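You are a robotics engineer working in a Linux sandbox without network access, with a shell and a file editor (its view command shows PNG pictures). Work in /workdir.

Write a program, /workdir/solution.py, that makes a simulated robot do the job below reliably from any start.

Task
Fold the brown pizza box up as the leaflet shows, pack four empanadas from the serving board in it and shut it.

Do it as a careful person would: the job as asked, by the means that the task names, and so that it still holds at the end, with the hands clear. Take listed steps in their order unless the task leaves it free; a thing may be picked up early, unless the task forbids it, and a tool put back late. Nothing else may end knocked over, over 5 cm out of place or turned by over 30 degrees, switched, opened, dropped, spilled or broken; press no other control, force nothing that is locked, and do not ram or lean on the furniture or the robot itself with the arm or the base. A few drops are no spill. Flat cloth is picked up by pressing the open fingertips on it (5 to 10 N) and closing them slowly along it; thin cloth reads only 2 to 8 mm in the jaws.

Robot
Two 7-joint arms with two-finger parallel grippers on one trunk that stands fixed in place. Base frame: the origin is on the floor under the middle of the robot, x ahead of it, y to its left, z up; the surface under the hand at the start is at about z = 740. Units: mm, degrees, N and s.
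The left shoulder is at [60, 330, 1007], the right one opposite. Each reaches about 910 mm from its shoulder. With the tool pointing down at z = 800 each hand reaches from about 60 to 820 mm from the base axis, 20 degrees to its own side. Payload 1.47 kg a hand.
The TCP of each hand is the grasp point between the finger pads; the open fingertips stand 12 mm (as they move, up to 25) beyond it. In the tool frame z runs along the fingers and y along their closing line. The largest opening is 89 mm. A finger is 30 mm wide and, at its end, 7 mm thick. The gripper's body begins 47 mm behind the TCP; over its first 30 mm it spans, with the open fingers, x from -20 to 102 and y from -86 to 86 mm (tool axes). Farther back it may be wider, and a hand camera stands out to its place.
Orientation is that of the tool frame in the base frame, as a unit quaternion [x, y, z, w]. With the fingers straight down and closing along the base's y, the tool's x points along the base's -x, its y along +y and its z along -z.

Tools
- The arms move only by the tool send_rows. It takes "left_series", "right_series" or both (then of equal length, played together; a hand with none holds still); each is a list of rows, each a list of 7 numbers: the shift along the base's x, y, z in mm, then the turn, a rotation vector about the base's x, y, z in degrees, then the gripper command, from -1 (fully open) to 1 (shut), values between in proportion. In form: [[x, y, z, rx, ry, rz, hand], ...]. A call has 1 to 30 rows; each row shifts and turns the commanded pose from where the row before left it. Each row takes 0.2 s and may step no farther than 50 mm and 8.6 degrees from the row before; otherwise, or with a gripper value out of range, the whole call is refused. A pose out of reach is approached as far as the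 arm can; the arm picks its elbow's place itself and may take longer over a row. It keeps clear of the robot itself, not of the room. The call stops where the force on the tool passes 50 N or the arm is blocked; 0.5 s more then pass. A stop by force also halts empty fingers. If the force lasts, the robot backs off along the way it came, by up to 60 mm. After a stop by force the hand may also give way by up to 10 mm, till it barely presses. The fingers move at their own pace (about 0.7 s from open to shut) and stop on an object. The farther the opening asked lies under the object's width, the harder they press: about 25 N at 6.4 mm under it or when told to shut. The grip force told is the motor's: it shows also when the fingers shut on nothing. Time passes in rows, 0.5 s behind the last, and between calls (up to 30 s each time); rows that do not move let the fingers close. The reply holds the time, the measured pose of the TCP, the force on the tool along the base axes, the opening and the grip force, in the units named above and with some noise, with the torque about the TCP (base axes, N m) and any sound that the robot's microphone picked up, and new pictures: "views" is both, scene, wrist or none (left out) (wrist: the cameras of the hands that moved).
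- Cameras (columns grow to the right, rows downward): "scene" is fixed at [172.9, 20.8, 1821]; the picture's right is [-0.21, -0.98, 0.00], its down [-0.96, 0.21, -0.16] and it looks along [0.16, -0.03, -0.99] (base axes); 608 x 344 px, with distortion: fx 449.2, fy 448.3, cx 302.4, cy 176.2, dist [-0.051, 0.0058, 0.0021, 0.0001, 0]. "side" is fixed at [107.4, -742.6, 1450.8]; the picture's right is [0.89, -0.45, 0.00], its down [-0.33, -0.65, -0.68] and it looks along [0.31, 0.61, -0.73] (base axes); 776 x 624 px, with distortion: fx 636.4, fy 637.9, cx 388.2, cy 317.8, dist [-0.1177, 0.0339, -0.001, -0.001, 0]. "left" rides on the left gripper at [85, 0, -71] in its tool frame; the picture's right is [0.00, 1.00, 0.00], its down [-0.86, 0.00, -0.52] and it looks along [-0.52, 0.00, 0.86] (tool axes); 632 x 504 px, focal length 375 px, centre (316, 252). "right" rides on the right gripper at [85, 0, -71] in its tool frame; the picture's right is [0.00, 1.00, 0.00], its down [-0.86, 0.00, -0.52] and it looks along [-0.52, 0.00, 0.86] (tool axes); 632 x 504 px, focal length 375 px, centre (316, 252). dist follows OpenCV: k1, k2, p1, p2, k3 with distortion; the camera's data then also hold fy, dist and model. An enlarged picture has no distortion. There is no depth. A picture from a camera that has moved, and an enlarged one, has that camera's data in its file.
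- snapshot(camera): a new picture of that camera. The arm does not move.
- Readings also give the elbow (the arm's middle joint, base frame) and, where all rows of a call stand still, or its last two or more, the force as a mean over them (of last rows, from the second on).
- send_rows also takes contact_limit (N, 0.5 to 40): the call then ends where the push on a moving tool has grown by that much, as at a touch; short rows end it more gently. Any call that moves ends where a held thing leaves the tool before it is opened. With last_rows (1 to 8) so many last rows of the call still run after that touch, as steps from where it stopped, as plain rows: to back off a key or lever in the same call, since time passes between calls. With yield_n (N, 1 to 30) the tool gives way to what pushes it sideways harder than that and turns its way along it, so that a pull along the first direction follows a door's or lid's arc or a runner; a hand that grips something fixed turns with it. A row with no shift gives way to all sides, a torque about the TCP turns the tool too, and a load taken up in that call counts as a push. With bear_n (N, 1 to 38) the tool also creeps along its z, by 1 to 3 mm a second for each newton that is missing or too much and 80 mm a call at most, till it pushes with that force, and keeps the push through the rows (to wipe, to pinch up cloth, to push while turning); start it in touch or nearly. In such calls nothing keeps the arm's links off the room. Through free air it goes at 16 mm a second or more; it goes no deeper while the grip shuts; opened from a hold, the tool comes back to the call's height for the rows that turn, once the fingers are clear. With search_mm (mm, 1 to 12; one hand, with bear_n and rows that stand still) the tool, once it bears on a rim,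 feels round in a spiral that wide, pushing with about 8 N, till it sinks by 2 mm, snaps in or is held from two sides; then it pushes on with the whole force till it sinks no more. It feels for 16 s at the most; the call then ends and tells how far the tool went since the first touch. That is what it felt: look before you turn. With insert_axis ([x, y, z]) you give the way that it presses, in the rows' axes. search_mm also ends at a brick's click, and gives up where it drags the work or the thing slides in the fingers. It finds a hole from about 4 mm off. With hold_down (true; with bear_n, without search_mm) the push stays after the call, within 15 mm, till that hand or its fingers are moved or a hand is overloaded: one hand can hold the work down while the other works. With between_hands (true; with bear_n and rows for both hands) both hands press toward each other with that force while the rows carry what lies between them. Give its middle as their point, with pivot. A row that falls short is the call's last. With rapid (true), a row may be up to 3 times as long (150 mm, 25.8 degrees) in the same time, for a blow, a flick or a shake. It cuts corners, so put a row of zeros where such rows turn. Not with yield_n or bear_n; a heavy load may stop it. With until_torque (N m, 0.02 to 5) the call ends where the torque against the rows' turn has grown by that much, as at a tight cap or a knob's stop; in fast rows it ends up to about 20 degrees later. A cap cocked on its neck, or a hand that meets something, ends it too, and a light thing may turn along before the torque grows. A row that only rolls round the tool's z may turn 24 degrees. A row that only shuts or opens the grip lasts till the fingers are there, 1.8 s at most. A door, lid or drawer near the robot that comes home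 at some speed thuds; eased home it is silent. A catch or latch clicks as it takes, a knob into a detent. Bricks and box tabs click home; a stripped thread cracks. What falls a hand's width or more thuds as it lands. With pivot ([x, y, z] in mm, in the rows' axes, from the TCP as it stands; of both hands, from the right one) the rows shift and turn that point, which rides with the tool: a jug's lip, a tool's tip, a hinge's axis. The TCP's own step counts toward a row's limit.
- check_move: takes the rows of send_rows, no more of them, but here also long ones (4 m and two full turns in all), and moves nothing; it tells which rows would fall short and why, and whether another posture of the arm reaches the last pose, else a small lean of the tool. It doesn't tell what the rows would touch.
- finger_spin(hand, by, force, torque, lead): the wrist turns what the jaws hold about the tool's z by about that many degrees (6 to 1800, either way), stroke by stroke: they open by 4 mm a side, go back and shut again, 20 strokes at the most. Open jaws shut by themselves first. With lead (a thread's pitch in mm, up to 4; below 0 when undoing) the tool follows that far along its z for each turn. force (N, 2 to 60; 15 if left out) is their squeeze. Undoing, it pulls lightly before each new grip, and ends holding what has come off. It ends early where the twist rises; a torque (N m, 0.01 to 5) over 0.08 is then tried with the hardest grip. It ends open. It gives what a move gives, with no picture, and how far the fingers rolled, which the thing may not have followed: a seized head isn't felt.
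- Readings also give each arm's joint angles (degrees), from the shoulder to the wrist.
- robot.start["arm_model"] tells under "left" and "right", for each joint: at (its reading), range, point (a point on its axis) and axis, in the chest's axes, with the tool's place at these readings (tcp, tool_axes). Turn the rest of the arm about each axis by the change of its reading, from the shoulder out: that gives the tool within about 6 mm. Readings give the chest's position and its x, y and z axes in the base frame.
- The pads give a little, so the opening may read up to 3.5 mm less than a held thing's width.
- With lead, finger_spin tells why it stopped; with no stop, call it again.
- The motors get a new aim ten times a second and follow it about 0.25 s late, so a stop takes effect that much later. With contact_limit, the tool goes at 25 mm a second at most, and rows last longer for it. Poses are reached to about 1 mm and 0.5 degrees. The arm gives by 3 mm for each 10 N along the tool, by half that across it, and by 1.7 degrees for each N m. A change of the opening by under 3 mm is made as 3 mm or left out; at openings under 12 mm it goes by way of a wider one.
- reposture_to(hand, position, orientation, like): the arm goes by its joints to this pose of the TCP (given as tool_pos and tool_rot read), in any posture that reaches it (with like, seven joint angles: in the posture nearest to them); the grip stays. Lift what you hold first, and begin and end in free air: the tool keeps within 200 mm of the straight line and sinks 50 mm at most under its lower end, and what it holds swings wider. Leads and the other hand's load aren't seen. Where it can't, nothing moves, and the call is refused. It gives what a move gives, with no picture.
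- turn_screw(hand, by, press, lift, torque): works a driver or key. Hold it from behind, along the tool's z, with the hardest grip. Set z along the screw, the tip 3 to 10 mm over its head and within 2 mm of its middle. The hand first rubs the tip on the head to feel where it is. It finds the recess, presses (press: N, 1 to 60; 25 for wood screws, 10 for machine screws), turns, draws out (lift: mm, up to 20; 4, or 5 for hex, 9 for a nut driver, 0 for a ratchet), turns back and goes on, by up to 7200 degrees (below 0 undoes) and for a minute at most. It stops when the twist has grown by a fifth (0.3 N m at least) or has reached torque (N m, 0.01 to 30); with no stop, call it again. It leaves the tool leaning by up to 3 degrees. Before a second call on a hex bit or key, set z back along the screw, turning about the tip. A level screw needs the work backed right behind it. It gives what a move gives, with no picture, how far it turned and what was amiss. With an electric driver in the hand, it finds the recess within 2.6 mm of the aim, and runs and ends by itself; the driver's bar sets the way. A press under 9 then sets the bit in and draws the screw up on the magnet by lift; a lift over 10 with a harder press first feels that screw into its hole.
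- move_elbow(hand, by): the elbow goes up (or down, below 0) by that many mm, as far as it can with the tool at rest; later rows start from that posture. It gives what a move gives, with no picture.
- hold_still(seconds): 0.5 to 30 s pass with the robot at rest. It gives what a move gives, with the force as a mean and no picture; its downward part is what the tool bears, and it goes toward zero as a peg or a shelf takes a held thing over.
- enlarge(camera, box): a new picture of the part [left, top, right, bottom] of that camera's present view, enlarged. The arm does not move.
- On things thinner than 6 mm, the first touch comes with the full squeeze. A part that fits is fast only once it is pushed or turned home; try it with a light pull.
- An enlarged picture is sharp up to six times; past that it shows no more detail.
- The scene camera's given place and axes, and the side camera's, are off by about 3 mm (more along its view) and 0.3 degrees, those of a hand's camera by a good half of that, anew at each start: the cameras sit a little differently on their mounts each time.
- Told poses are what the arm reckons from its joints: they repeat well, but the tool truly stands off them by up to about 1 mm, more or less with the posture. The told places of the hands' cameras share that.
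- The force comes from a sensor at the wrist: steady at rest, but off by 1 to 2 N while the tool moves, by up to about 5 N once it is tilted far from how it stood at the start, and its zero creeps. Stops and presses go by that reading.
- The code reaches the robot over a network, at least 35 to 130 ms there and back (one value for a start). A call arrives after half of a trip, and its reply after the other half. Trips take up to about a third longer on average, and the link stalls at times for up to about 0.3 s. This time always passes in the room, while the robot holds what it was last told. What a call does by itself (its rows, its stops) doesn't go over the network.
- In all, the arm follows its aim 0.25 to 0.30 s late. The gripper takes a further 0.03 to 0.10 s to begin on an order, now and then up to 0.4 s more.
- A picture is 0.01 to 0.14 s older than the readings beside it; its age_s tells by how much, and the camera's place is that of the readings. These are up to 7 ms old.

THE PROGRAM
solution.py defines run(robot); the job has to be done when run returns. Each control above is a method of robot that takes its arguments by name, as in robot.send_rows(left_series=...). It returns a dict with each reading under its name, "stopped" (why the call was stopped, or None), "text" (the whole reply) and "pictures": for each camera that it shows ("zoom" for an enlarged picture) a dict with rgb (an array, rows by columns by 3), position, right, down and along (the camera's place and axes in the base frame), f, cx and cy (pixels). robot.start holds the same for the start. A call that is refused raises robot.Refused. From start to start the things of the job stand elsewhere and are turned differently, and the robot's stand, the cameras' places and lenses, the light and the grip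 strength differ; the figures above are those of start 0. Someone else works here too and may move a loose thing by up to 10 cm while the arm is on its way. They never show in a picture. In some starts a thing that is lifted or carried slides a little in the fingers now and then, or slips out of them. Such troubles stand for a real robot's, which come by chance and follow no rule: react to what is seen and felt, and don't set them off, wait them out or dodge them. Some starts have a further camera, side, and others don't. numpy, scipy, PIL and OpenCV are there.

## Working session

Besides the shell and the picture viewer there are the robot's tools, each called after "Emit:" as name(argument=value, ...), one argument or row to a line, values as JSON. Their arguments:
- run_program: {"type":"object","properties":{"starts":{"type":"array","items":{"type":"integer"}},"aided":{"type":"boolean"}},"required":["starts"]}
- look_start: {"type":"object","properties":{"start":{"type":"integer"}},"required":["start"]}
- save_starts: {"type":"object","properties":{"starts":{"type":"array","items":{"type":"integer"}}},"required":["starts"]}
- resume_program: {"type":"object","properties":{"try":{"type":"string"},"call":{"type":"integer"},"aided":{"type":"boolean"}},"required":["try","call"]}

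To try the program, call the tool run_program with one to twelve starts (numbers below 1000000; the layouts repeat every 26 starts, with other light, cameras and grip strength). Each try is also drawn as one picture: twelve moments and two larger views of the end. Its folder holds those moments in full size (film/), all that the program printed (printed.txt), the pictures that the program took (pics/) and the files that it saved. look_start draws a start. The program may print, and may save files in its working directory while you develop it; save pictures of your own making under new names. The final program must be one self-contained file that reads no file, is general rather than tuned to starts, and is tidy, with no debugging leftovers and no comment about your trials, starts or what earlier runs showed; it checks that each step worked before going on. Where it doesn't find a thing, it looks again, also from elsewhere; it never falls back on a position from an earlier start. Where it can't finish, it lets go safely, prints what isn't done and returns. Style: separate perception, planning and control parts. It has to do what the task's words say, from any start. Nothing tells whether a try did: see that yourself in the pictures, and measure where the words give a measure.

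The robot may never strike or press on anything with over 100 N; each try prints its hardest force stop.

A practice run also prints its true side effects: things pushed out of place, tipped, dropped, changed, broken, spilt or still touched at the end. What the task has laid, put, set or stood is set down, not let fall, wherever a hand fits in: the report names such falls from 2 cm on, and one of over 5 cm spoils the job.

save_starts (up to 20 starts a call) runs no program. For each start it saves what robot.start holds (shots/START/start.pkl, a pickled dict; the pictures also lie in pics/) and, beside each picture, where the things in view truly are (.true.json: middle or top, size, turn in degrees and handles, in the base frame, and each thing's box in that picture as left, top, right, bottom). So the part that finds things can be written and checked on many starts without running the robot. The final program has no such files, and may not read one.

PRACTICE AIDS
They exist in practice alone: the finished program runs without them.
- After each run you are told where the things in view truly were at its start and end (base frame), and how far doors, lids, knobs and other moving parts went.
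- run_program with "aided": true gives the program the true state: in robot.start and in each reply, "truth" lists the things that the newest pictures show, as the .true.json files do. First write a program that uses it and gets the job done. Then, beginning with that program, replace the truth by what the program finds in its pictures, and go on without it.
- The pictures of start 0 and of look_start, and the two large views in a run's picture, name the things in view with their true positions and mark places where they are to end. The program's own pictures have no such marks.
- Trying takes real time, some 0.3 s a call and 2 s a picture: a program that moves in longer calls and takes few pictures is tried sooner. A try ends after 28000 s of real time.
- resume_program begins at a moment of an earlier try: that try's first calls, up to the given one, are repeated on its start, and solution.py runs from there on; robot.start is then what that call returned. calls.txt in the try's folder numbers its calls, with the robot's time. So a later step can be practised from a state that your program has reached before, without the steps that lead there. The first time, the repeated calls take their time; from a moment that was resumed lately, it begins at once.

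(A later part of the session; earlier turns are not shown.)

```bash
cd /workdir && cat steps.py
```

```text
def park(g,h,wd=50): return g.T(40,260,130,down(-90 if h=='right' else 0),wd) if h=='right' else g.T(40,-260,130,down(-20),wd)
def lift_edge(g,h,name,T,n,L,push=15,top=52):
    """T(n,w): pose with the finger's leading edge at distance n from the crease; returns True if the flap came up"""
    n=np.array([*n,0.]); up=np.array([0,0,1.])
    for k in range(3):
        g.sync(h); g.go(**{h:[T(L+7,60 if k==0 else 12),T(L+7,4)]})
        c=-0.2*((g.B@n)@-g.inward(h))
        g.go(**{h:[(*T(L+7,-0.4),5),(*T(L+1,-0.8),4),(*T(L-5,-0.8+10*c),4)]}); g.say('push0',[h])
        for i in range(4):
            f=g.F(h)@n; fz=g.F(h)[2]
            if f>push-1.5 and fz<5: break
            d=np.clip(push-f,0,8); g.shift(h,-n*0.5*d+up*(c*d+0.4*(fz-2)),2); g.say('push',[h])
        p=g.pos[h]; arc=lambda t:-n*L*(1-math.cos(math.radians(t)))+up*(L*math.sin(math.radians(t))+min(0.5,t/4))
        g.go(**{h:[(p+g.B@arc(t),None,None) for t in np.arange(4,top+1,4)]}); g.say('arc %s'%g.now(name),[h])
        if g.F(h)@n>2: return True
        g.go(**{h:[T(L+7,40)]})
def turn_to(g,h,t,*phis): g.go(**{h:[(t[0],g.B@down(p),t[2]) for p in phis]})
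def tipw(g,h): return g.r[h+'_tool_pos'][2]-740-24.4
def fold_side(g,sg,v=10):
    name='right side' if sg>0 else 'left side'
    g.hold('left',-sg*62,v-25,down(0 if sg<0 else 180))
    R=lean(0 if sg>0 else 180,180 if sg>0 else 0,2)
    def T(n,w): return g.T(sg*(121.5+n),v,w,R,0,(-15,0))
    g.go(right=[T(55,130)])
    lift_edge(g,'right',name,T,(sg,0),48.5)
    g.go(right=[T(13,36),T(-10,36),T(-46,36),T(-51,26),T(-54,16),T(-55,11)],step=5); g.say('over %s'%g.now(name),['right'])
    for i in range(4):
        if tipw(g,'right')<18.6 or g.F('right')[2]>33: break
        g.shift('right',[-sg*0.5,0,-4],2); g.say('press %s'%g.now(name),['right'])
    g.go(right=[T(-48,36),T(-15,38),(*T(0,38),4),(*T(14,38),6),T(25,45)],step=8); g.go(right=[T(35,130),park(g,'right',0)]); g.angles()
    g.unhold('left'); g.box()
def fold_ear(g,h,sg,end,phi,top=160):
    """sg: +1 right side; end: -1 front, +1 back"""
    name=('right' if sg>0 else 'left')+(' front ear' if end<0 else ' back ear')
    R=down(phi)
    def T(a,r,w=8):
        a=math.radians(a); return g.T(sg*(121.5-r*math.sin(a)),end*(78.2+r*math.cos(a)),w,R)
    g.sync(h); g.go(**{h:[T(-80,62,110)]}); g.go(**{h:[T(-80,62)]})
    g.go(**{h:[T(a,46) for a in np.linspace(-65,top,18)]}); g.say('ear %s side %s'%(g.now(name),g.now(name.split()[0]+' side')),[h])
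    g.go(**{h:[T(a,46) for a in np.linspace(top-10,35,8)]+[T(35,46,110)]}); g.angles()
def ang(g,*ks): return ' '.join('%s=%s'%(''.join(w[0] for w in k.split()),g.now(k)) for k in ks)
FRONT=('front wall','wall top','inner wall','left side','right side','left front ear','right front ear')
BACK=('back wall','lid','lid flap','left lid wing','right lid wing','left back ear','right back ear')
cs=lambda a:math.cos(math.radians(a))
sn=lambda a:math.sin(math.radians(a))
U=np.array([1.,0,0])
def lid_frame(bw,ld):
    return np.array([0,81.5+48.2*cs(bw),1.5+48.2*sn(bw)]),np.array([0,cs(bw+ld),sn(bw+ld)]),np.array([0,-sn(bw+ld),cs(bw+ld)])
def frame(x,z): return np.array([x,np.cross(z,x),z]).T
def pinch_front(g,u=0):
    R=down(180)
    g.go(left=[g.T(u,-78,75,R,30)]); g.go(left=[g.T(u,-78,22,R,30)],step=15); t=g.T(u,-78,22,R,10); g.go(left=[(t[0],t[1],0,5)]); g.say('pinch',['left'])
def crease_wing(g,sg,top=105):
    H,a,m=lid_frame(g.now('back wall'),g.now('lid')); name=('right' if sg>0 else 'left')+' lid wing'
    def T(t,al,wd,r=30):
        d=sg*cs(t)*U+sn(t)*m
        return g.T(*(H+sg*116.6*U+al*a+r*d),frame(d,-a),wd)
    g.go(right=[T(0,215,40)]); g.go(right=[T(0,120,40)],step=20); g.go(right=[(*T(0,120,0),5)]); g.say('pinched '+ang(g,*BACK[:5]),['right'])
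    g.go(right=[T(t,120,0) for t in np.linspace(7,top/2,7)]); g.say('half '+ang(g,*BACK[:5]),['right'])
    g.go(right=[T(t,120,0) for t in np.linspace(top/2+7,top,7)]); g.say('turned '+ang(g,*BACK[:5]),['right']); g.snap('side')
    g.go(right=[T(t,120,0) for t in np.linspace(top-7,top/2,7)]); g.go(right=[(*T(top/2,120,25),4),T(top/2,215,25)],step=25); g.say('left it '+ang(g,*BACK[:5]),['right'])
def look(g,tag,hands=('right',),cams=('side','scene')):
    g.snap(*cams); g.say(tag+' '+ang(g,*BACK),hands)
def lid_pose(g,bw,ld,fl,depth,wd,u=0,cam=1):
    """tool along the flap, fingertip depth mm in from the flap's end; camera to +u (cam=1) or -u"""
    H,a,m=lid_frame(bw,ld); t=bw+ld+fl; d=np.array([0,cs(t),sn(t)])
    return g.T(*(H+153.1*a+(40-depth)*d+u*U),frame(cam*U,-d),wd)
def look(g,tag,hands=('right',),cams=('scene','side')):
    g.snap(*cams); g.say(tag+' '+ang(g,*BACK),hands)
def look(g,tag,hands=('right',),cams=('scene','right','side')):
    g.snap(*cams); g.say(tag+' '+ang(g,*BACK),hands)
def crease_wing(g,sg,top=105,al=126):
    H,a,m=lid_frame(g.now('back wall'),g.now('lid')); k=BACK[:5]
    def T(t,al,wd,r=30):
        d=sg*cs(t)*U+sn(t)*m
        return g.T(*(H+sg*116.6*U+al*a+r*d),frame(d,-a),wd)
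    g.go(right=[T(0,215,40)]); g.go(right=[T(0,al-6,40)],step=20); g.go(right=[(*T(0,al-6,0),5)]); look(g,'pinched')
    g.go(right=[T(t,al-6,0) for t in np.linspace(7,top,14)]); look(g,'turned')
    g.go(right=[T(t,al-6,0) for t in np.linspace(top-7,top/2+5,7)]); g.go(right=[(*T(top/2+5,al-6,25),4),T(top/2+5,200,25)],step=25); g.go(right=[T(0,200,40,50)]); look(g,'left it')
    H,a,m=lid_frame(g.now('back wall'),g.now('lid'))
    def S(x,al,lo,hi): return g.T(*(H+sg*(116.6+x)*U+al*a+m*(lo+hi)/2),frame(sg*U,-a),hi-lo)
    g.go(right=[S(50,200,-14,24),S(50,al,-14,24)],step=20); g.go(right=[S(10,al,-14,24)],step=8); g.say('sweep '+ang(g,*k),['right'])
    g.go(right=[S(-19,al,-14,24)],step=8); g.say('sweep '+ang(g,*k),['right'])
    g.go(right=[(*S(-19,al,3,3),6)]); look(g,'squeezed')
    g.go(right=[(*S(-19,al,-14,24),6),S(5,al,-14,24)],step=8); g.go(right=[S(25,al,-14,24)],step=3); g.go(right=[S(50,al,-14,24),S(50,215,-14,24)]); look(g,'rest')
def squeeze_wing(g,sg,al=126):
    H,a,m=lid_frame(g.now('back wall'),g.now('lid')); k=BACK[:5]
    def S(x,al,lo,hi): return g.T(*(H+sg*(116.6+x)*U+al*a+m*(lo+hi)/2),frame(sg*U,-a),hi-lo)
    g.go(right=[S(50,200,-14,24),S(50,al,-14,24)],step=20); g.go(right=[S(13,al,-14,24),(*S(13,al,-4,12),4)],step=8); g.say('sweep '+ang(g,*k),['right'])
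    g.go(right=[S(-19,al,-4,12)],step=6); g.say('sweep '+ang(g,*k),['right'])
    g.go(right=[(*S(-19,al,3,3),4)]); look(g,'squeezed')
    g.go(right=[(*S(-19,al,-6,22),6),S(0,al,-8,24)],step=8); g.go(right=[S(25,al,-8,24)],step=3); g.go(right=[S(50,al,-14,24),S(50,215,-14,24)]); look(g,'rest')
def crease_flap(g,top=104):
    bw,ld,fl=g.now('back wall'),g.now('lid'),g.now('lid flap')
    Q=lambda *a:lid_pose(g,*a,cam=-1)
    g.go(right=[Q(bw,ld,fl,-30,40)]); g.go(right=[Q(bw,ld,fl,24,40),(*Q(bw,ld,fl,24,0),5)],step=15)
    g.go(right=[Q(20,2,f,24,0) for f in np.linspace(fl+12,top,13)]); look(g,'flap')
    g.go(right=[Q(20+(bw-20)*s,2+(ld-2)*s,top-(top/2-5)*s,24,0) for s in np.linspace(0.15,1,7)])
    g.go(right=[(*Q(bw,ld,top/2+5,24,40),5),Q(bw,ld,top/2+5,-40,40)],step=20); look(g,'flap rest')
def squeeze_wing(g,sg,al=112,tilt=28):
    H,a,m=lid_frame(g.now('back wall'),g.now('lid')); k=BACK[:5]
    z=-(cs(tilt)*a+sn(tilt)*sg*U); X=cs(tilt)*sg*U-sn(tilt)*a
    def S(x,al,lo,hi): return g.T(*(H+sg*(116.6+x)*U+al*a+m*(lo+hi)/2),frame(X,z),hi-lo)
    g.go(right=[S(60,200,-14,24),S(48,al,-14,24)],step=20); g.go(right=[S(11,al,-14,24),(*S(11,al,-4,12),4)],step=8); g.say('sweep '+ang(g,*k),['right'])
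    g.go(right=[S(-21,al,-4,12)],step=6); g.say('sweep '+ang(g,*k),['right'])
    g.go(right=[(*S(-21,al,3,3),4)]); look(g,'squeezed')
    g.go(right=[(*S(-21,al,-6,22),6),S(0,al,-8,24)],step=8); g.go(right=[S(25,al,-8,24)],step=3); g.go(right=[S(50,al,-14,24),S(60,215,-14,24)]); look(g,'rest')
def look(g,tag,hands=('right',),cams=('right','side')):
    g.snap(*cams); g.say(tag+' '+ang(g,*BACK[:5]),hands)
def fold_wing(g,sg,top=105,tilt=12,al=112):
    k=BACK[:5]; H,a,m=lid_frame(g.now('back wall'),g.now('lid'))
    def T(t,al,wd,r=30):
        d=sg*cs(t)*U+sn(t)*m
        return g.T(*(H+sg*116.6*U+al*a+r*d),frame(d,-a),wd)
    g.go(right=[T(0,205,40)]); g.go(right=[T(0,121,40),(*T(0,121,0),4)],step=20)
    g.go(right=[T(t,121,0) for t in np.linspace(7,top,14)]); g.say('turned '+ang(g,*k),['right'])
    g.go(right=[T(t,121,0) for t in np.linspace(top-7,top/2+5,7)]+[(*T(top/2+5,121,25),4),T(top/2+5,200,25),T(0,200,40,50)],step=25); look(g,'left it')
    H,a,m=lid_frame(g.now('back wall'),g.now('lid'))
    z=-(cs(tilt)*a+sn(tilt)*sg*U); X=cs(tilt)*sg*U-sn(tilt)*a
    def S(x,al,lo,hi): return g.T(*(H+sg*(116.6+x)*U+al*a+m*(lo+hi)/2),frame(X,z),hi-lo)
    g.go(right=[S(55,195,-14,24),S(48,al,-14,24)],step=20); g.go(right=[S(13,al,-14,24),(*S(13,al,-4,12),4)],step=8); g.say('sweep '+ang(g,*k),['right'])
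    g.go(right=[S(-7,al,-4,12)],step=5); g.say('sweep '+ang(g,*k),['right'])
    g.go(right=[(*S(-7,al,3,3),4)]); look(g,'squeezed')
    g.go(right=[(*S(-7,al,-5,20),6),S(5,al,-6,22)],step=6); g.go(right=[S(22,al,-8,24)],step=3); g.go(right=[S(48,al,-14,24),S(55,205,-14,24)]); look(g,'rest')
def raise_lid(g):
    def Q(bw,ld,fl,depth,wd,e=None):
        t=lid_pose(g,bw,ld,fl,depth,wd,cam=-1)
        if e is None: return t
        R=g.B@frame(-U,-np.array([0,cs(e),sn(e)])); return (t[0]+(t[1]-R)[:,2]*tip_len(wd),R,wd)
    g.go(right=[Q(0,14,0,-40,30,35),Q(0,8,0,-15,30,35)]); g.go(right=[Q(0,8,0,24,30,35)],step=10)
    g.go(right=[Q(2,15,0,24,30,33),(*Q(2,13,15,24,0),5)]); look(g,'pinched')
    g.go(right=[Q(4+16*s,18+28*s,12-12*s,24,0) for s in np.linspace(0,1,9)]); g.say('lid '+ang(g,*BACK[:3]),['right'])
    g.go(right=[Q(20+72*s,46-36*s,-14*s,24-2*s,0) for s in np.linspace(0.08,1,14)]); look(g,'up')
    g.go(right=[Q(92-42*s,10+15*s,-14+14*s,22+2*s,0) for s in np.linspace(0.1,1,10)]); g.say('down '+ang(g,*BACK[:3]),['right'])
    g.go(right=[(*Q(46,25,0,24,40),6),Q(44,24,0,-30,40)],step=15); g.go(right=[g.T(-146,300,240,frame(-U,-np.array([0,cs(65),sn(65)])),40)]); look(g,'rest',cams=('scene','right','side'))
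def squeeze_wing(g,sg,tilt=14,al=112):
    k=BACK[:5]; H,a,m=lid_frame(g.now('back wall'),g.now('lid'))
    z=-(cs(tilt)*a+sn(tilt)*sg*U); X=cs(tilt)*sg*U-sn(tilt)*a
    def S(x,al,lo,hi): return g.T(*(H+sg*(116.6+x)*U+al*a+m*(lo+hi)/2),frame(X,z),hi-lo)
    g.go(right=[S(55,195,-8,24),S(48,al,-8,24)],step=20); g.go(right=[S(13,al,-8,24)],step=8); g.say('sweep '+ang(g,*k),['right'])
    g.go(right=[S(-10,al,-5,25)],step=5); g.say('sweep '+ang(g,*k),['right'])
    g.go(right=[(*S(-10,al,3,3),4)]); look(g,'squeezed')
    g.go(right=[(*S(-10,al,-5,24),6),S(5,al,-6,24)],step=6); g.go(right=[S(22,al,-8,24)],step=3); g.go(right=[S(48,al,-8,24),S(55,205,-8,24)]); look(g,'rest')
```

```bash
cd /workdir && for f in e15.py e16.py e17.py e18.py e19.py e25.py e26.py e27.py e28.py; do echo "#### $f"; cat $f; done
```

```text
#### e15.py
def run(robot):
    g=Rig(robot); g.box()
    g.go(right=[park(g,'right',0)],left=[park(g,'left',88.9)]); g.snap('scene','side')
    fold_side(g,-1); g.snap('side')
    turn_to(g,'left',g.T(0,-60,100,down(0),88.9),90,180)
    fold_side(g,1); g.go(left=[g.T(40,-260,130,down(90),0)]); g.snap('side','scene'); g.angles(); print('CALL',g.calls)
    g.go(right=[park(g,'right',88.9)[:1]+(g.B@down(180),88.9),g.T(0,130,130,down(90),88.9)])
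    g.hold('right',-20,68,lean(90,90,15),30)
    g.snap('side')
    fold_ear(g,'left',1,-1,30,135); g.snap('side')
    fold_ear(g,'left',-1,-1,150,135); g.go(left=[g.T(0,-200,130,down(210)),g.T(0,-200,130,down(270))]); g.snap('side','scene'); g.angles(); g.box()
    R=lean(270,90,2)
    def T(n,w): return g.T(0,-(81.5+n),w,R,0,(-15,0))
    lift_edge(g,'left','front wall',T,(0,-1),100,15); print(ang(g,*FRONT))
    g.go(left=[T(35,80),T(15,82)],step=8); print(ang(g,*FRONT))
    g.go(left=[T(50,78),T(95,70),T(95,120)],step=10); g.go(left=[g.T(15,-175,110,down(180))]); g.snap('scene'); print(ang(g,*FRONT))
#### e16.py
def run(robot):
    g=Rig(robot); g.snap('side','scene'); g.box(); u=15
    R=down(180)
    def T(ni,w,no=None):
        """inner pad plane at ni, outer pad plane at no (n: in front of the front crease)"""
        no=ni if no is None else no
        return g.T(u,-(81.5+(ni+no)/2),w,R,no-ni)
    def step(tag,way,zoom=False,**k):
        g.go(left=way,**k); g.say(tag+' '+ang(g,*FRONT),['left'])
        if zoom: g.zoom('side',g.P(0,-80,30),170); g.snap('scene')
    c,s=lambda a:math.cos(math.radians(a)),lambda a:math.sin(math.radians(a))
    g.go(left=[T(105,110),T(105,48)])
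    step('up',[T(100*c(a)+8.5,100*s(a)-9) for a in range(35,91,5)])
    for a0,a1 in ((5,20),(28,45),(52,68),(75,90)):
        step('roll %d'%a1,[T(7-4-42*s(a)+1.5*c(a),49+42*c(a)+5*s(a)) for a in np.linspace(a0,a1,4)],a1 in(45,90))
    step('open',[(*T(-38,55,12),5)])
    step('down',[T(-36,44,12),T(-34,35,5)],True,step=4)
    step('in',[T(-26,22,3)],step=4)
    step('in',[T(-16,16,2)],True,step=4)
    t=T(-8.5,16,1.5); step('shut',[(t[0],t[1],0,6)],True)
#### e17.py
def run(robot):
    g=Rig(robot); g.snap('side','scene'); g.box(); u=15
    R=down(180)
    def T(ni,w,no=None):
        no=ni if no is None else no
        return g.T(u,-(81.5+(ni+no)/2),w,R,no-ni)
    def step(tag,way,zoom=False,**k):
        g.go(left=way,**k); g.say(tag+' '+ang(g,*FRONT[:3])+' grip %s'%g.r['left_gripper_force'],['left'])
    g.w['left']=19
    step('wider',[(*T(-27,22,4),3)])
    step('low',[(*T(-27,6,4),6)])
    t=T(-18,6,2); step('shut',[(t[0],t[1],0,6)])
    for i in range(3):
        step('push',[(g.pos['left']+g.B@np.array([0,-4,0.]),None,0,3)])
        if g.r['left_opening']<13: break
    g.zoom('side',g.P(0,-80,30),170); g.snap('scene')
#### e18.py
def run(robot):
    g=Rig(robot); g.snap('side','scene'); g.box(); u=15
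    R=down(180)
    def T(ni,w,no=None):
        no=ni if no is None else no
        return g.T(u,-(81.5+(ni+no)/2),w,R,no-ni)
    def step(tag,way,zoom=False,**k):
        g.go(left=way,**k); g.say(tag+' '+ang(g,*FRONT[:3])+' grip %s'%g.r['left_gripper_force'],['left'])
    g.w['left']=0
    step('still',[(None,None,0,3)])
    step('open',[(None,None,20,5)])
    step('up',[T(-14,60,7)],step=15)
    step('shut',[(*T(-4,60),4)])
    for w in (52,49,46,43):
        step('press %d'%w,[(*T(-4,w),4)])
    step('off',[T(-4,70)]); print(g.r['text'])
    g.zoom('side',g.P(0,-80,30),170); g.snap('scene')
#### e19.py
def run(robot):
    g=Rig(robot); g.snap('side','scene'); g.box()
    g.go(right=[(g.pos['right']+[0,0,20],None,88.9,4),(g.pos['right']+[0,0,120],None,0)],left=[(g.pos['left']+[0,0,15],None,0)]); g.sync('left'); g.sync('right'); g.box()
    pinch_front(g); g.snap('side'); g.box()
    fold_ear(g,'right',1,1,90,148)
    fold_ear(g,'right',-1,1,90,148)
    R=lean(90,270,2)
    def T(n,w): return g.T(0,81.5+n,w,R,0,(-15,0))
    g.go(right=[T(250,110)]); g.snap('side'); g.box()
    g.go(right=[T(249,30),T(249,4)]); g.go(right=[(*T(249,-0.4),5),(*T(243,-0.6),4),(*T(232,-1),5)]); g.say('push',['right'])
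    for a0,a1 in((2,10),(14,30),(35,55)):
        g.go(right=[T(232*cs(t),232*sn(t)) for t in np.linspace(a0,a1,5)]); g.say('lift '+ang(g,*BACK),['right'])
    for t in (70,85,100,115):
        g.go(right=[T(215*cs(t-7),215*sn(t-7)),T(215*cs(t),215*sn(t))]); g.say('lift '+ang(g,*BACK),['right'])
        if t==100: break
    g.go(right=[T(215*cs(t),215*sn(t)) for t in range(90,40,-10)]+[T(200,150),T(220,260)]); g.snap('side'); g.say('rest '+ang(g,*BACK))
#### e25.py
def run(robot):
    g=Rig(robot); g.snap('scene','side'); g.box(); g.w['right']=0; g.w['left']=0
    g.go(left=[(None,None,30,4),g.T(0,-78,90,down(180),30),g.T(0,-30,90,down(270),88.9)],right=[g.T(0,360,200,down(135)),g.T(0,380,150,down(180))])
    g.hold('left',0,-22,lean(270,270,12),30); g.snap('scene','side'); g.box()
    raise_lid(g); g.box(); print('CALL',g.calls)
    fold_wing(g,-1); g.box()
    H,a,m=lid_frame(g.now('back wall'),g.now('lid'))
    g.go(right=[g.T(*(H+240*a),frame(m,-a),40)])
    fold_wing(g,1)
#### e26.py
def run(robot):
    g=Rig(robot); g.snap('scene'); look(g,'start'); g.box(); g.seed(lid=17.2,back_wall=34.1)
    squeeze_wing(g,1); g.box()
    H,a,m=lid_frame(g.now('back wall'),g.now('lid'))
    g.go(right=[g.T(*(H+240*a),frame(m,-a),40),g.T(*(H+220*a-160*U),frame(-U,-a),40)])
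    squeeze_wing(g,-1); g.box(); print('CALL',g.calls)
    crease_flap(g); print('CALL',g.calls)
    g.sync('left'); g.go(left=[(g.pos['left']+[0,0,10],None,88.9,4),g.T(0,-25,100,down(270),88.9),g.T(0,-30,150,down(270),88.9)],right=[g.T(0,380,220,down(180),40)]); g.sync('left')
    g.go(left=[(np.array([400,120,930.]),down(40),88.9),(np.array([380,230,900.]),down(-30),88.9)])
    r=g.snap('scene','side','left'); look(g,'end')
#### e27.py
def run(robot):
    g=Rig(robot); g.snap('scene','side','left'); g.box(); h='left'
    E=[((508,136),-142),((455,190),-137),((411,253),-144),((355,305),-135)]
    g.jump('left',(np.array([508,136,900.]),down(38))); g.jump('right',g.T(0,400,220,down(180),40))
    for i,((x,y),yaw) in enumerate(E):
        R=down(yaw+180)
        def at(z,wd): return (np.array([x,y,z+tip_len(46)]),R,wd)
        g.go(left=[at(840,62)]); g.go(left=[at(756,62)],step=20)
        for wd in ([49,46,43],[50,47,44,41],[51,48,45,42,39],[0])[i]:
            g.go(left=[(None,None,wd,1),(None,None,wd,2)]); print(i,'ask',wd,'open',g.r['left_opening'],'grip',g.r['left_gripper_force'],g.r['left_ft_force'])
        g.still(0.6); f0=np.array(g.r['left_ft_force'])
        g.go(left=[at(766,wd),at(840,wd)],step=20); g.still(0.6); print('lifted',g.r['left_opening'],g.r['left_gripper_force'],np.array(g.r['left_ft_force'])-f0)
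        g.snap('left')
        u,v=((-54,-23),(54,-23),(-54,39),(54,39))[i]
        Rb=down(g.yaw+180)
        def to(w,wd): return (g.P(u,v,w+tip_len(46)),Rb,wd)
        g.go(left=[to(100,wd)]); g.go(left=[to(12,wd),(*to(7,wd),3)],step=20); g.say('down',['left'])
        g.go(left=[(*to(7,54),4),to(100,54)],step=25); r=g.snap('left','scene'); g.box(); print(g.truth['box']['centre'],[(np.round(g.L(t['centre'])),t['yaw'],t['tilt']) for t in r['truth'] if t['name']=='empanada' and t['centre'][1]<0])
    g.go(left=[g.T(0,-200,200,down(180),0)]); g.snap('left','scene','side')
#### e28.py
def run(robot):
    g=Rig(robot); g.snap('scene','side'); g.box(); g.seed(lid=16.6,back_wall=25.7,lid_flap=50); K=BACK[:5]
    ur,ul=25,-25
    def push(bw,ld,r,sink=0,ln=15):
        H,a,m=lid_frame(bw,ld)
        p=H+153.1*a-1.5*m-25*np.array([0,cs(75),sn(75)]) if bw+ld<75 else H+r*a+(sink-1.5)*m
        return g.T(ur,p[1],p[2],lean(90,90,ln),0,(-15,0))
    def guide(v,w): return g.T(ul,v,w,lean(270,270,12),0,(-15,0))
    g.jump('left',guide(-190,150)); g.jump('right',(push(26,17,0)[0]+g.B@np.array([0,60,70]),push(26,17,0)[1]))
    t=push(26,17,0); g.go(right=[(t[0]+g.B@np.array([0,15,0]),t[1],0,4)]); g.go(right=[t],step=8)
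    def way(s0,s1,n): return [push(26+66*s,17+13*s,128-max(0,s-0.55)*60) for s in np.linspace(s0,s1,n)]
    g.go(right=way(0.05,0.5,10)); g.say('up '+ang(g,*K),['right'])
    g.go(right=way(0.55,1,10)); g.snap('left'); g.say('wall '+ang(g,*K),['right'])
    g.go(right=[push(92,30+20*s,101-20*s,s) for s in np.linspace(0.2,1,5)]); g.snap('left'); g.say('wings '+ang(g,*K),['right'])
    g.go(right=[push(92,50+15*s,81-11*s,1+s) for s in np.linspace(0.2,1,5)]); g.snap('side','left'); g.say('low '+ang(g,*K),['right']); print(g.truth['box']['centre'],g.calls)
    H,a,m=lid_frame(91,65); C=H+153.1*a
    tip=lambda e:C+40*np.array([0,-cs(e),-sn(e)])
    g.go(left=[guide(tip(26)[1]-15,tip(26)[2]-12)])
    g.go(left=[guide(tip(e)[1]+1,tip(e)[2]-12) for e in np.linspace(26,80,10)]); g.snap('left'); g.say('flap '+ang(g,*K)); print(g.truth['box']['centre'])
    g.go(left=[(*guide(-64,58),5)],right=[(*push(91,76,70,3,8),5)]); g.snap('left'); g.say('in '+ang(g,*K)); print(g.truth['box']['centre'])
    g.go(left=[(*guide(-70,58),5)],right=[(*push(91,83,70,4,2),5)]); g.snap('side','left'); g.say('in '+ang(g,*K))
    g.go(left=[guide(-90,62),guide(-90,110),g.T(ul,-55,90,lean(270,270,12))],step=15); g.say('left off '+ang(g,*K))
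    g.go(left=[(*g.T(ul,-55,62,lean(270,270,12)),5),(*g.T(ul,-55,50,lean(270,270,12)),6)]); g.snap('left'); g.say('press '+ang(g,*K))
    g.go(left=[g.T(ul,-55,90,lean(270,270,12)),guide(-150,180)],right=[g.T(ur,30,100,down(90)),g.T(ur,250,200,down(90))],step=20); g.snap('scene','side','left'); g.say('free '+ang(g,*K))
    for i in range(2): g.still(10); g.snap('left'); g.say('later '+ang(g,*K))
```

```bash
cd /workdir && cat runs/035_start15/log.txt; ls runs/035_start15/pics | tail -30; cat mont.py crop.py rect.py lay.py
```

```text
jump left [ 36.   0.   0. 129.  13.  44. 123.] [25.4, 0.5, 10.3, 128.6, 12.8, 43.6, 123.1] 511.9
jump right [-30.  -2.   0. 125.  13.  67.  48.] [-18.6, -2.4, -10.9, 124.9, 12.8, 66.6, 48.6] 514.4
[up bw=56.7 l=26.3 lf=50.0 llw=91.4 rlw=91.0] t=519.5 wall=272 | r p[ 24.8 145.5 188.8] e[-0.2  0.2 -0.4] F[-0.4  0.4  0.1] o0.0
[wall bw=87.0 l=36.8 lf=50.0 llw=91.4 rlw=91.0] t=522.2 wall=287 | r p[ 25.3  48.7 155.1] e[ 0.3  0.4 -0.7] F[-0.7  1.3  1. ] o0.0
[wings bw=90.5 l=52.2 lf=50.0 llw=91.4 rlw=91.0] t=524.0 wall=295 | r p[ 25.2  37.5 120. ] e[0.2 0.4 0.4] F[-0.4  0.3  2.6] o0.0
[low bw=90.5 l=68.2 lf=50.0 llw=91.4 rlw=91.0] t=525.8 wall=305 | r p[25.1 35.4 96.3] e[ 0.1 -0.6  0.1] F[-0.6  0.2  2.9] o0.0
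[430.0, -180.0, 741.0] 6
[flap bw=89.1 l=69.4 lf=99.3 llw=91.4 rlw=91.0] t=530.8 wall=327 | l p[-25.4 -88.4  81.3] e[-0.4 -3.5  0. ] F[ 0.8 -3.9  0.1] o0.0 | r p[24.8 37.  96.4] e[-0.2  1.   0.2] F[0.  3.1 2.9] o0.0
[430.0, -180.0, 741.0]
[in bw=89.2 l=78.0 lf=101.9 llw=91.4 rlw=91.0] t=532.6 wall=337 | l p[-24.9 -88.4  77. ] e[ 0.1 -4.6 -1.7] F[ 0.4 -4.2  0.2] o0.0 | r p[24.4 31.7 88.4] e[-0.6  1.4  2.4] F[1.8 3.7 6.4] o0.0
[430.0, -180.0, 741.0]
[in bw=88.0 l=88.7 lf=90.3 llw=91.4 rlw=91.0] t=535.2 wall=351 | l p[-25.6 -92.   78.7] e[-0.6 -2.3 -0. ] F[0.5 0.1 0. ] o0.0 | r p[24.8 27.4 78.8] e[-0.2  0.7  0.5] F[-0.2  1.4  2.9] o0.0
[left off bw=87.1 l=89.9 lf=89.1 llw=91.4 rlw=91.0] t=538.1 wall=363 | l p[-25.4 -61.4 113.8] e[-0.4 -1.3 -0. ] F[ 0.4 -0.1  0. ] o0.0 | r p[25.2 27.4 78.4] e[0.2 0.8 0.1] F[-0.4  0.2  1.3] o0.0
[press bw=87.5 l=93.7 lf=86.0 llw=90.9 rlw=90.5] t=540.9 wall=377 | l p[-25.3 -61.7  74. ] e[-0.3 -1.6  0.2] F[ 0.4 -0.   1.8] o0.0 | r p[25.4 27.4 77.9] e[ 0.4  0.8 -0.4] F[-0.2  0.   0. ] o0.0
[free bw=87.5 l=93.7 lf=86.0 llw=90.9 rlw=90.5] t=544.9 wall=390 | l p[ -24.9 -171.3  200.7] e[ 0.1 -1.6 -0. ] F[0.7 0.1 0.2] o0.0 | r p[ 25.2 250.5 224.4] e[0.2 0.5 0. ] F[-0.3  0.5  0. ] o0.0
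[later bw=87.5 l=93.7 lf=86.0 llw=90.9 rlw=90.5] t=556.0 wall=410 | l p[ -24.9 -171.3  200.7] e[ 0.1 -1.6 -0. ] F[0.5 0.1 0.1] o0.0 | r p[ 25.1 250.  224.2] e[ 0.1  0.  -0.2] F[-0.3  0.3  0. ] o0.0
[later bw=87.5 l=93.7 lf=86.0 llw=90.9 rlw=90.5] t=566.8 wall=431 | l p[ -24.9 -171.3  200.7] e[ 0.1 -1.6 -0. ] F[0.5 0.  0.1] o0.0 | r p[ 25.1 250.  224.2] e[ 0.1  0.  -0.2] F[-0.3  0.3  0.1] o0.0
376_side.json
376_side.png
383_left.json
383_left.png
385_left.json
385_left.png
387_side.json
387_side.png
388_left.json
388_left.png
391_left.json
391_left.png
393_left.json
393_left.png
395_side.json
395_side.png
396_left.json
396_left.png
400_left.json
400_left.png
402_scene.json
402_scene.png
403_side.json
403_side.png
404_left.json
404_left.png
406_left.json
406_left.png
408_left.json
408_left.png
import sys,cv2,numpy as np
def mont(files,cols,w,out,labels=None):
    ims=[]
    for i,f in enumerate(files):
        im=cv2.imread(f) if isinstance(f,str) else f
        if im is None: continue
        h=int(im.shape[0]*w/im.shape[1]); im=cv2.resize(im,(w,h),interpolation=cv2.INTER_AREA)
        if labels: cv2.putText(im,str(labels[i]),(4,16),0,0.55,(0,255,255),2)
        ims.append(im)
    H=max(i.shape[0] for i in ims)
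    rows=(len(ims)+cols-1)//cols
    M=np.zeros((rows*H,cols*w,3),np.uint8)
    for i,im in enumerate(ims):
        M[(i//cols)*H:(i//cols)*H+im.shape[0],(i%cols)*w:(i%cols+1)*w]=im
    cv2.imwrite(out,M)
if __name__=='__main__':
    mont(sys.argv[4:],int(sys.argv[2]),int(sys.argv[3]),sys.argv[1],[f.split('/')[-1][:-4] for f in sys.argv[4:]])
import sys,cv2,glob,numpy as np
from rect import loadcam,project
# crop.py run cols half cx cy pics...  : crops round a base-frame point
def crops(files,P,half=230,size=500,cols=3,out='my/m.png'):
    ims=[]
    for f in files:
        im=cv2.imread(f); c=loadcam(f)
        if 'zoom' in f: t=cv2.resize(im,(size,int(size*im.shape[0]/im.shape[1])),interpolation=cv2.INTER_AREA)
        else:
            x,y=project(c,np.array([P],float))[0]; d=np.linalg.norm(np.array(P)-np.array(c['position'])); k=half*c['f']/d; s=size/(2*k)
            t=cv2.warpAffine(im,np.array([[s,0,size/2-s*x],[0,s,size*0.4-s*y]]),(size,int(size*0.8)),flags=cv2.INTER_CUBIC)
        t=cv2.copyMakeBorder(t,0,max(0,int(size*0.82)-t.shape[0]),0,0,cv2.BORDER_CONSTANT)[:int(size*0.82)]
        cv2.putText(t,f.split('/')[-1][:-4],(4,14),0,0.5,(0,255,255),1); ims.append(t)
    while len(ims)%cols: ims.append(ims[0]*0)
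    cv2.imwrite(out,np.vstack([np.hstack(ims[i:i+cols]) for i in range(0,len(ims),cols)]))
if __name__=='__main__':
    run=sorted(glob.glob('runs/*'))[-1] if sys.argv[1]=='-' else glob.glob('runs/%s*'%sys.argv[1])[0]
    fs=[f for p in sys.argv[6:] for f in sorted(glob.glob(run+'/pics/*%s*.png'%p))]
    cols=int(sys.argv[2]); crops(fs,[float(sys.argv[4]),float(sys.argv[5]),760],float(sys.argv[3]),min(700,1400//cols),cols); print(len(fs))
import json,cv2,numpy as np
def loadcam(f):
    c=json.load(open(f[:-4]+'.json')); c={k:(np.array(v) if isinstance(v,list) else v) for k,v in c.items()}
    c['rgb']=cv2.imread(f)[:,:,::-1].copy(); return c
def project(c,P):
    d=P-c['position']; z=d@c['along']; x=d@c['right']/z; y=d@c['down']/z
    if 'dist' in c:
        k1,k2,p1,p2,k3=c['dist']; r2=x*x+y*y; k=1+k1*r2+k2*r2*r2+k3*r2**3
        x,y=x*k+2*p1*x*y+p2*(r2+2*x*x),y*k+p1*(r2+2*y*y)+2*p2*x*y
    return np.stack([c['cx']+c['f']*x,c['cy']+c.get('fy',c['f'])*y],-1)
def rect(c,cen,yaw,z,ur,vr,s):
    a=np.radians(yaw); U,V=np.meshgrid(np.arange(ur[0],ur[1],1/s),np.arange(vr[0],vr[1],1/s),indexing='ij')
    P=np.stack([cen[0]+U*np.cos(a)-V*np.sin(a),cen[1]+U*np.sin(a)+V*np.cos(a),np.full_like(U,z)],-1)
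    p=project(c,P).astype(np.float32)-0.5
    return cv2.remap(c['rgb'][:,:,::-1],p[...,0],p[...,1],cv2.INTER_CUBIC)
if __name__=='__main__':
    s=3.4
    a=rect(loadcam('runs/004_start15/pics/002_right.png'),(424,-174),185.2,743,(-180,180),(-200,340),s)
    b=rect(loadcam('runs/004_start15/pics/003_right.png'),(424,-174),185.2,743,(-180,180),(-200,340),s)
    k=int(260*s); a[:,k:]=b[:,k:]
    for v in range(-200,340,20):
        x=int((v+200)*s); cv2.putText(a,str(v),(x-12,int(180*s)),0,0.4,(0,0,0),1)
        for u in range(-180,180,20): cv2.circle(a,(x,int((u+180)*s)),1,(0,0,255),-1)
    for u in range(-180,180,20): cv2.putText(a,str(u),(int(200*s)+4,int((u+180)*s)+4),0,0.4,(0,0,0),1)
    cv2.imwrite('my/m.png',a)
import json,glob,pickle,numpy as np,cv2
from rect import loadcam,project
def truth(i):
    T={}
    for f in glob.glob(f'shots/{i}/pics/*.true.json'):
        for t in json.load(open(f))['things']:
            if t['name']=='empanada':
                T.setdefault('emp',{})[tuple(t['centre'])]=t
            else: T[t['name'].replace('brown pizza box','').strip() or 'box']=t
    return T
if __name__=='__main__':
  for i in range(26):
    T=truth(i); b=T['box']; s=T.get('serving board'); l=T.get('leaflet')
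    c=np.array(b['centre'][:2])
    print(i,c,round(b['yaw']%360),'dL',round(np.linalg.norm(c-[60,330])),'dR',round(np.linalg.norm(c-[60,-330])),'board',s and (s['centre'][:2],round(s['yaw']%360)),'leaf',l and (l['centre'][:2],round(l['yaw']%360),l['size']),[k for k in T if not any(w in k for w in('ear','wall','side','lid','box','emp','board','leaflet'))])
```

```bash
cd /workdir
ls runs/035_start15; ls shots/0 shots/0/pics; cat shots/0/pics/*scene*.true.json | head -150
```

```text
calls.txt
data.jsonl
film
film.png
log.txt
pics
printed.txt
solution.py
shots/0:
pics
start.pkl

shots/0/pics:
000_left.json
000_left.png
000_left.true.json
000_right.json
000_right.png
000_right.true.json
000_scene.json
000_scene.png
000_scene.true.json
000_side.json
000_side.png
000_side.true.json
{"time_s": 0.0, "things": [{"name": "brown pizza box", "centre": [403.0, -128.0, 741.0], "size": [243.0, 163.0, 3.0], "yaw": 168.0, "tilt": 0, "foot_top_z": [740.0, 743.0], "box": [308, 97, 376, 194]}, {"name": "empanada", "centre": [354.0, 238.0, 766.0], "size": [104.0, 46.0, 27.0], "yaw": 140.0, "tilt": 0, "foot_top_z": [752.0, 779.0], "box": [181, 174, 211, 214]}, {"name": "brown pizza box inside", "top": [402.0, -130.0, 743.0], "size": [216.0, 126.0], "yaw": 168.0}, {"name": "empanada", "centre": [411.0, 289.0, 766.0], "size": [104.0, 46.0, 27.0], "yaw": 133.0, "tilt": 0, "foot_top_z": [752.0, 779.0], "box": [154, 156, 187, 194]}, {"name": "empanada", "centre": [306.0, 179.0, 766.0], "size": [104.0, 46.0, 27.0], "yaw": 135.0, "tilt": 0, "foot_top_z": [752.0, 779.0], "box": [207, 188, 240, 227]}, {"name": "empanada", "centre": [455.0, 351.0, 766.0], "size": [104.0, 46.0, 27.0], "yaw": 142.0, "tilt": 0, "foot_top_z": [752.0, 779.0], "box": [129, 143, 157, 183]}, {"name": "brown pizza box left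 front ear", "centre": [567.0, -53.0, 741.0], "handles": [[563.0, -29.0, 741.0]], "moves": "turns", "axis": [0.98, -0.21, 0.0], "pivot": [562.0, -82.0, 741.0], "now": -0.0, "shut_open": [90.0, 0.0], "box": [285, 81, 309, 97]}, {"name": "leaflet", "centre": [724.0, -73.0, 873.0], "size": [420.0, 193.0, 265.0], "yaw": -79.0, "tilt": 0, "foot_top_z": [740.0, 1005.0], "box": [187, -5, 362, 94]}, {"name": "brown pizza box left side", "centre": [545.0, -159.0, 741.0], "moves": "turns", "axis": [-0.21, -0.98, 0.0], "pivot": [522.0, -153.0, 741.0], "now": 0.0, "shut_open": [90.0, 0.0], "box": [308, 80, 372, 98]}, {"name": "brown pizza box front wall", "centre": [425.0, -25.0, 741.0], "moves": "turns", "axis": [0.98, -0.21, 0.0], "pivot": [420.0, -48.0, 741.0], "now": -0.0, "shut_open": [90.0, 0.0], "box": [289, 97, 309, 195]}, {"name": "brown pizza box wall top", "centre": [430.0, 2.0, 741.0], "moves": "turns", "axis": [0.98, -0.21, 0.0], "pivot": [430.0, -1.0, 741.0], "now": -0.0, "shut_open": [90.0, 0.0], "box": [286, 99, 289, 193]}, {"name": "serving board", "centre": [383.0, 266.0, 746.0], "size": [140.0, 310.0, 12.0], "yaw": 138.0, "tilt": 0, "foot_top_z": [740.0, 752.0], "box": [118, 131, 254, 243]}, {"name": "brown pizza box inner wall", "centre": [436.0, 28.0, 741.0], "handles": [[439.0, 44.0, 741.0]], "moves": "turns", "axis": [0.98, -0.21, 0.0], "pivot": [431.0, 5.0, 741.0], "now": -0.0, "shut_open": [90.0, 0.0], "box": [266, 99, 286, 193]}, {"name": "brown pizza box left back ear", "centre": [523.0, -261.0, 741.0], "handles": [[510.0, -279.0, 741.0]], "moves": "turns", "axis": [-0.98, 0.21, 0.0], "pivot": [530.0, -235.0, 741.0], "now": 0.0, "shut_open": [90.0, 0.0], "box": [371, 80, 393, 97]}, {"name": "brown pizza box back wall", "centre": [381.0, -232.0, 741.0], "moves":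 "turns", "axis": [-0.98, 0.21, 0.0], "pivot": [386.0, -208.0, 741.0], "now": -0.0, "shut_open": [90.0, 0.0], "box": [373, 98, 397, 193]}, {"name": "brown pizza box right front ear", "centre": [283.0, 7.0, 741.0], "handles": [[292.0, 28.0, 741.0]], "moves": "turns", "axis": [0.98, -0.21, 0.0], "pivot": [276.0, -21.0, 741.0], "now": -0.0, "shut_open": [90.0, 0.0], "box": [285, 195, 311, 213]}]}
```

```bash
cd /workdir && python3 mont.py my/m.png 4 400 $(for i in $(seq 0 25); do echo shots/$i/pics/000_scene.png; done | head -24) && python3 lay.py | cut -c1-200
```

```text
0 [ 403. -128.] 168 dL 572 dR 398 board ([383.0, 266.0], 138) leaf ([724.0, -73.0], 281, [420.0, 193.0, 265.0]) []
1 [ 392. -201.] 190 dL 626 dR 356 board ([417.0, 183.0], 355) leaf ([746.0, -238.0], 267, [420.0, 193.0, 265.0]) []
2 [370. -91.] 178 dL 523 dR 391 board ([421.0, 222.0], 103) leaf None []
3 [ 382. -225.] 170 dL 642 dR 339 board ([381.0, 167.0], 101) leaf ([720.0, -158.0], 276, [420.0, 193.0, 265.0]) []
4 [ 492. -173.] 174 dL 663 dR 460 board ([453.0, 120.0], 284) leaf ([795.0, -342.0], 268, [420.0, 193.0, 265.0]) []
5 [ 474. -145.] 167 dL 630 dR 453 board ([617.0, 276.0], 216) leaf None []
6 [ 432. -252.] 181 dL 691 dR 380 board ([443.0, 139.0], 65) leaf None []
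7 [ 390. -146.] 163 dL 579 dR 378 board ([484.0, 263.0], 54) leaf ([725.0, -141.0], 262, [420.0, 193.0, 265.0]) []
8 [ 415. -231.] 180 dL 664 dR 369 board ([541.0, 162.0], 38) leaf ([785.0, -255.0], 268, [420.0, 193.0, 265.0]) []
9 [ 427. -160.] 191 dL 612 dR 404 board ([525.0, 144.0], 63) leaf None []
10 [ 422. -211.] 179 dL 651 dR 381 board ([443.0, 83.0], 265) leaf None []
11 [ 453. -207.] 167 dL 665 dR 412 board None leaf None []
12 [ 547. -271.] 192 dL 774 dR 491 board ([525.0, 186.0], 233) leaf None []
13 [ 439. -190.] 148 dL 643 dR 404 board ([418.0, 234.0], 217) leaf None []
14 [ 530. -222.] 180 dL 725 dR 482 board ([600.0, 125.0], 226) leaf None []
15 [ 424. -174.] 185 dL 622 dR 396 board ([431.0, 223.0], 221) leaf None []
16 [ 461. -213.] 172 dL 675 dR 418 board ([480.0, 176.0], 108) leaf None []
17 [451. -56.] 163 dL 549 dR 477 board None leaf None []
18 [ 461. -176.] 213 dL 646 dR 430 board None leaf None ['red rack hub']
19 [ 427. -194.] 184 dL 640 dR 391 board ([601.0, 99.0], 263) leaf None []
20 [ 462. -224.] 174 dL 684 dR 416 board ([525.0, 169.0], 118) leaf None []
21 [ 416. -139.] 173 dL 589 dR 404 board ([473.0, 204.0], 270) leaf None []
22 [ 414. -167.] 178 dL 610 dR 390 board ([460.0, 100.0], 92) leaf None []
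23 [ 432. -208.] 176 dL 654 dR 391 board ([481.0, 178.0], 335) leaf None []
24 [ 564. -193.] 156 dL 726 dR 522 board ([615.0, 186.0], 292) leaf None []
25 [ 389. -224.] 193 dL 644 dR 346 board ([453.0, 139.0], 189) leaf ([693.0, -219.0], 278, [420.0, 193.0, 265.0]) []
```

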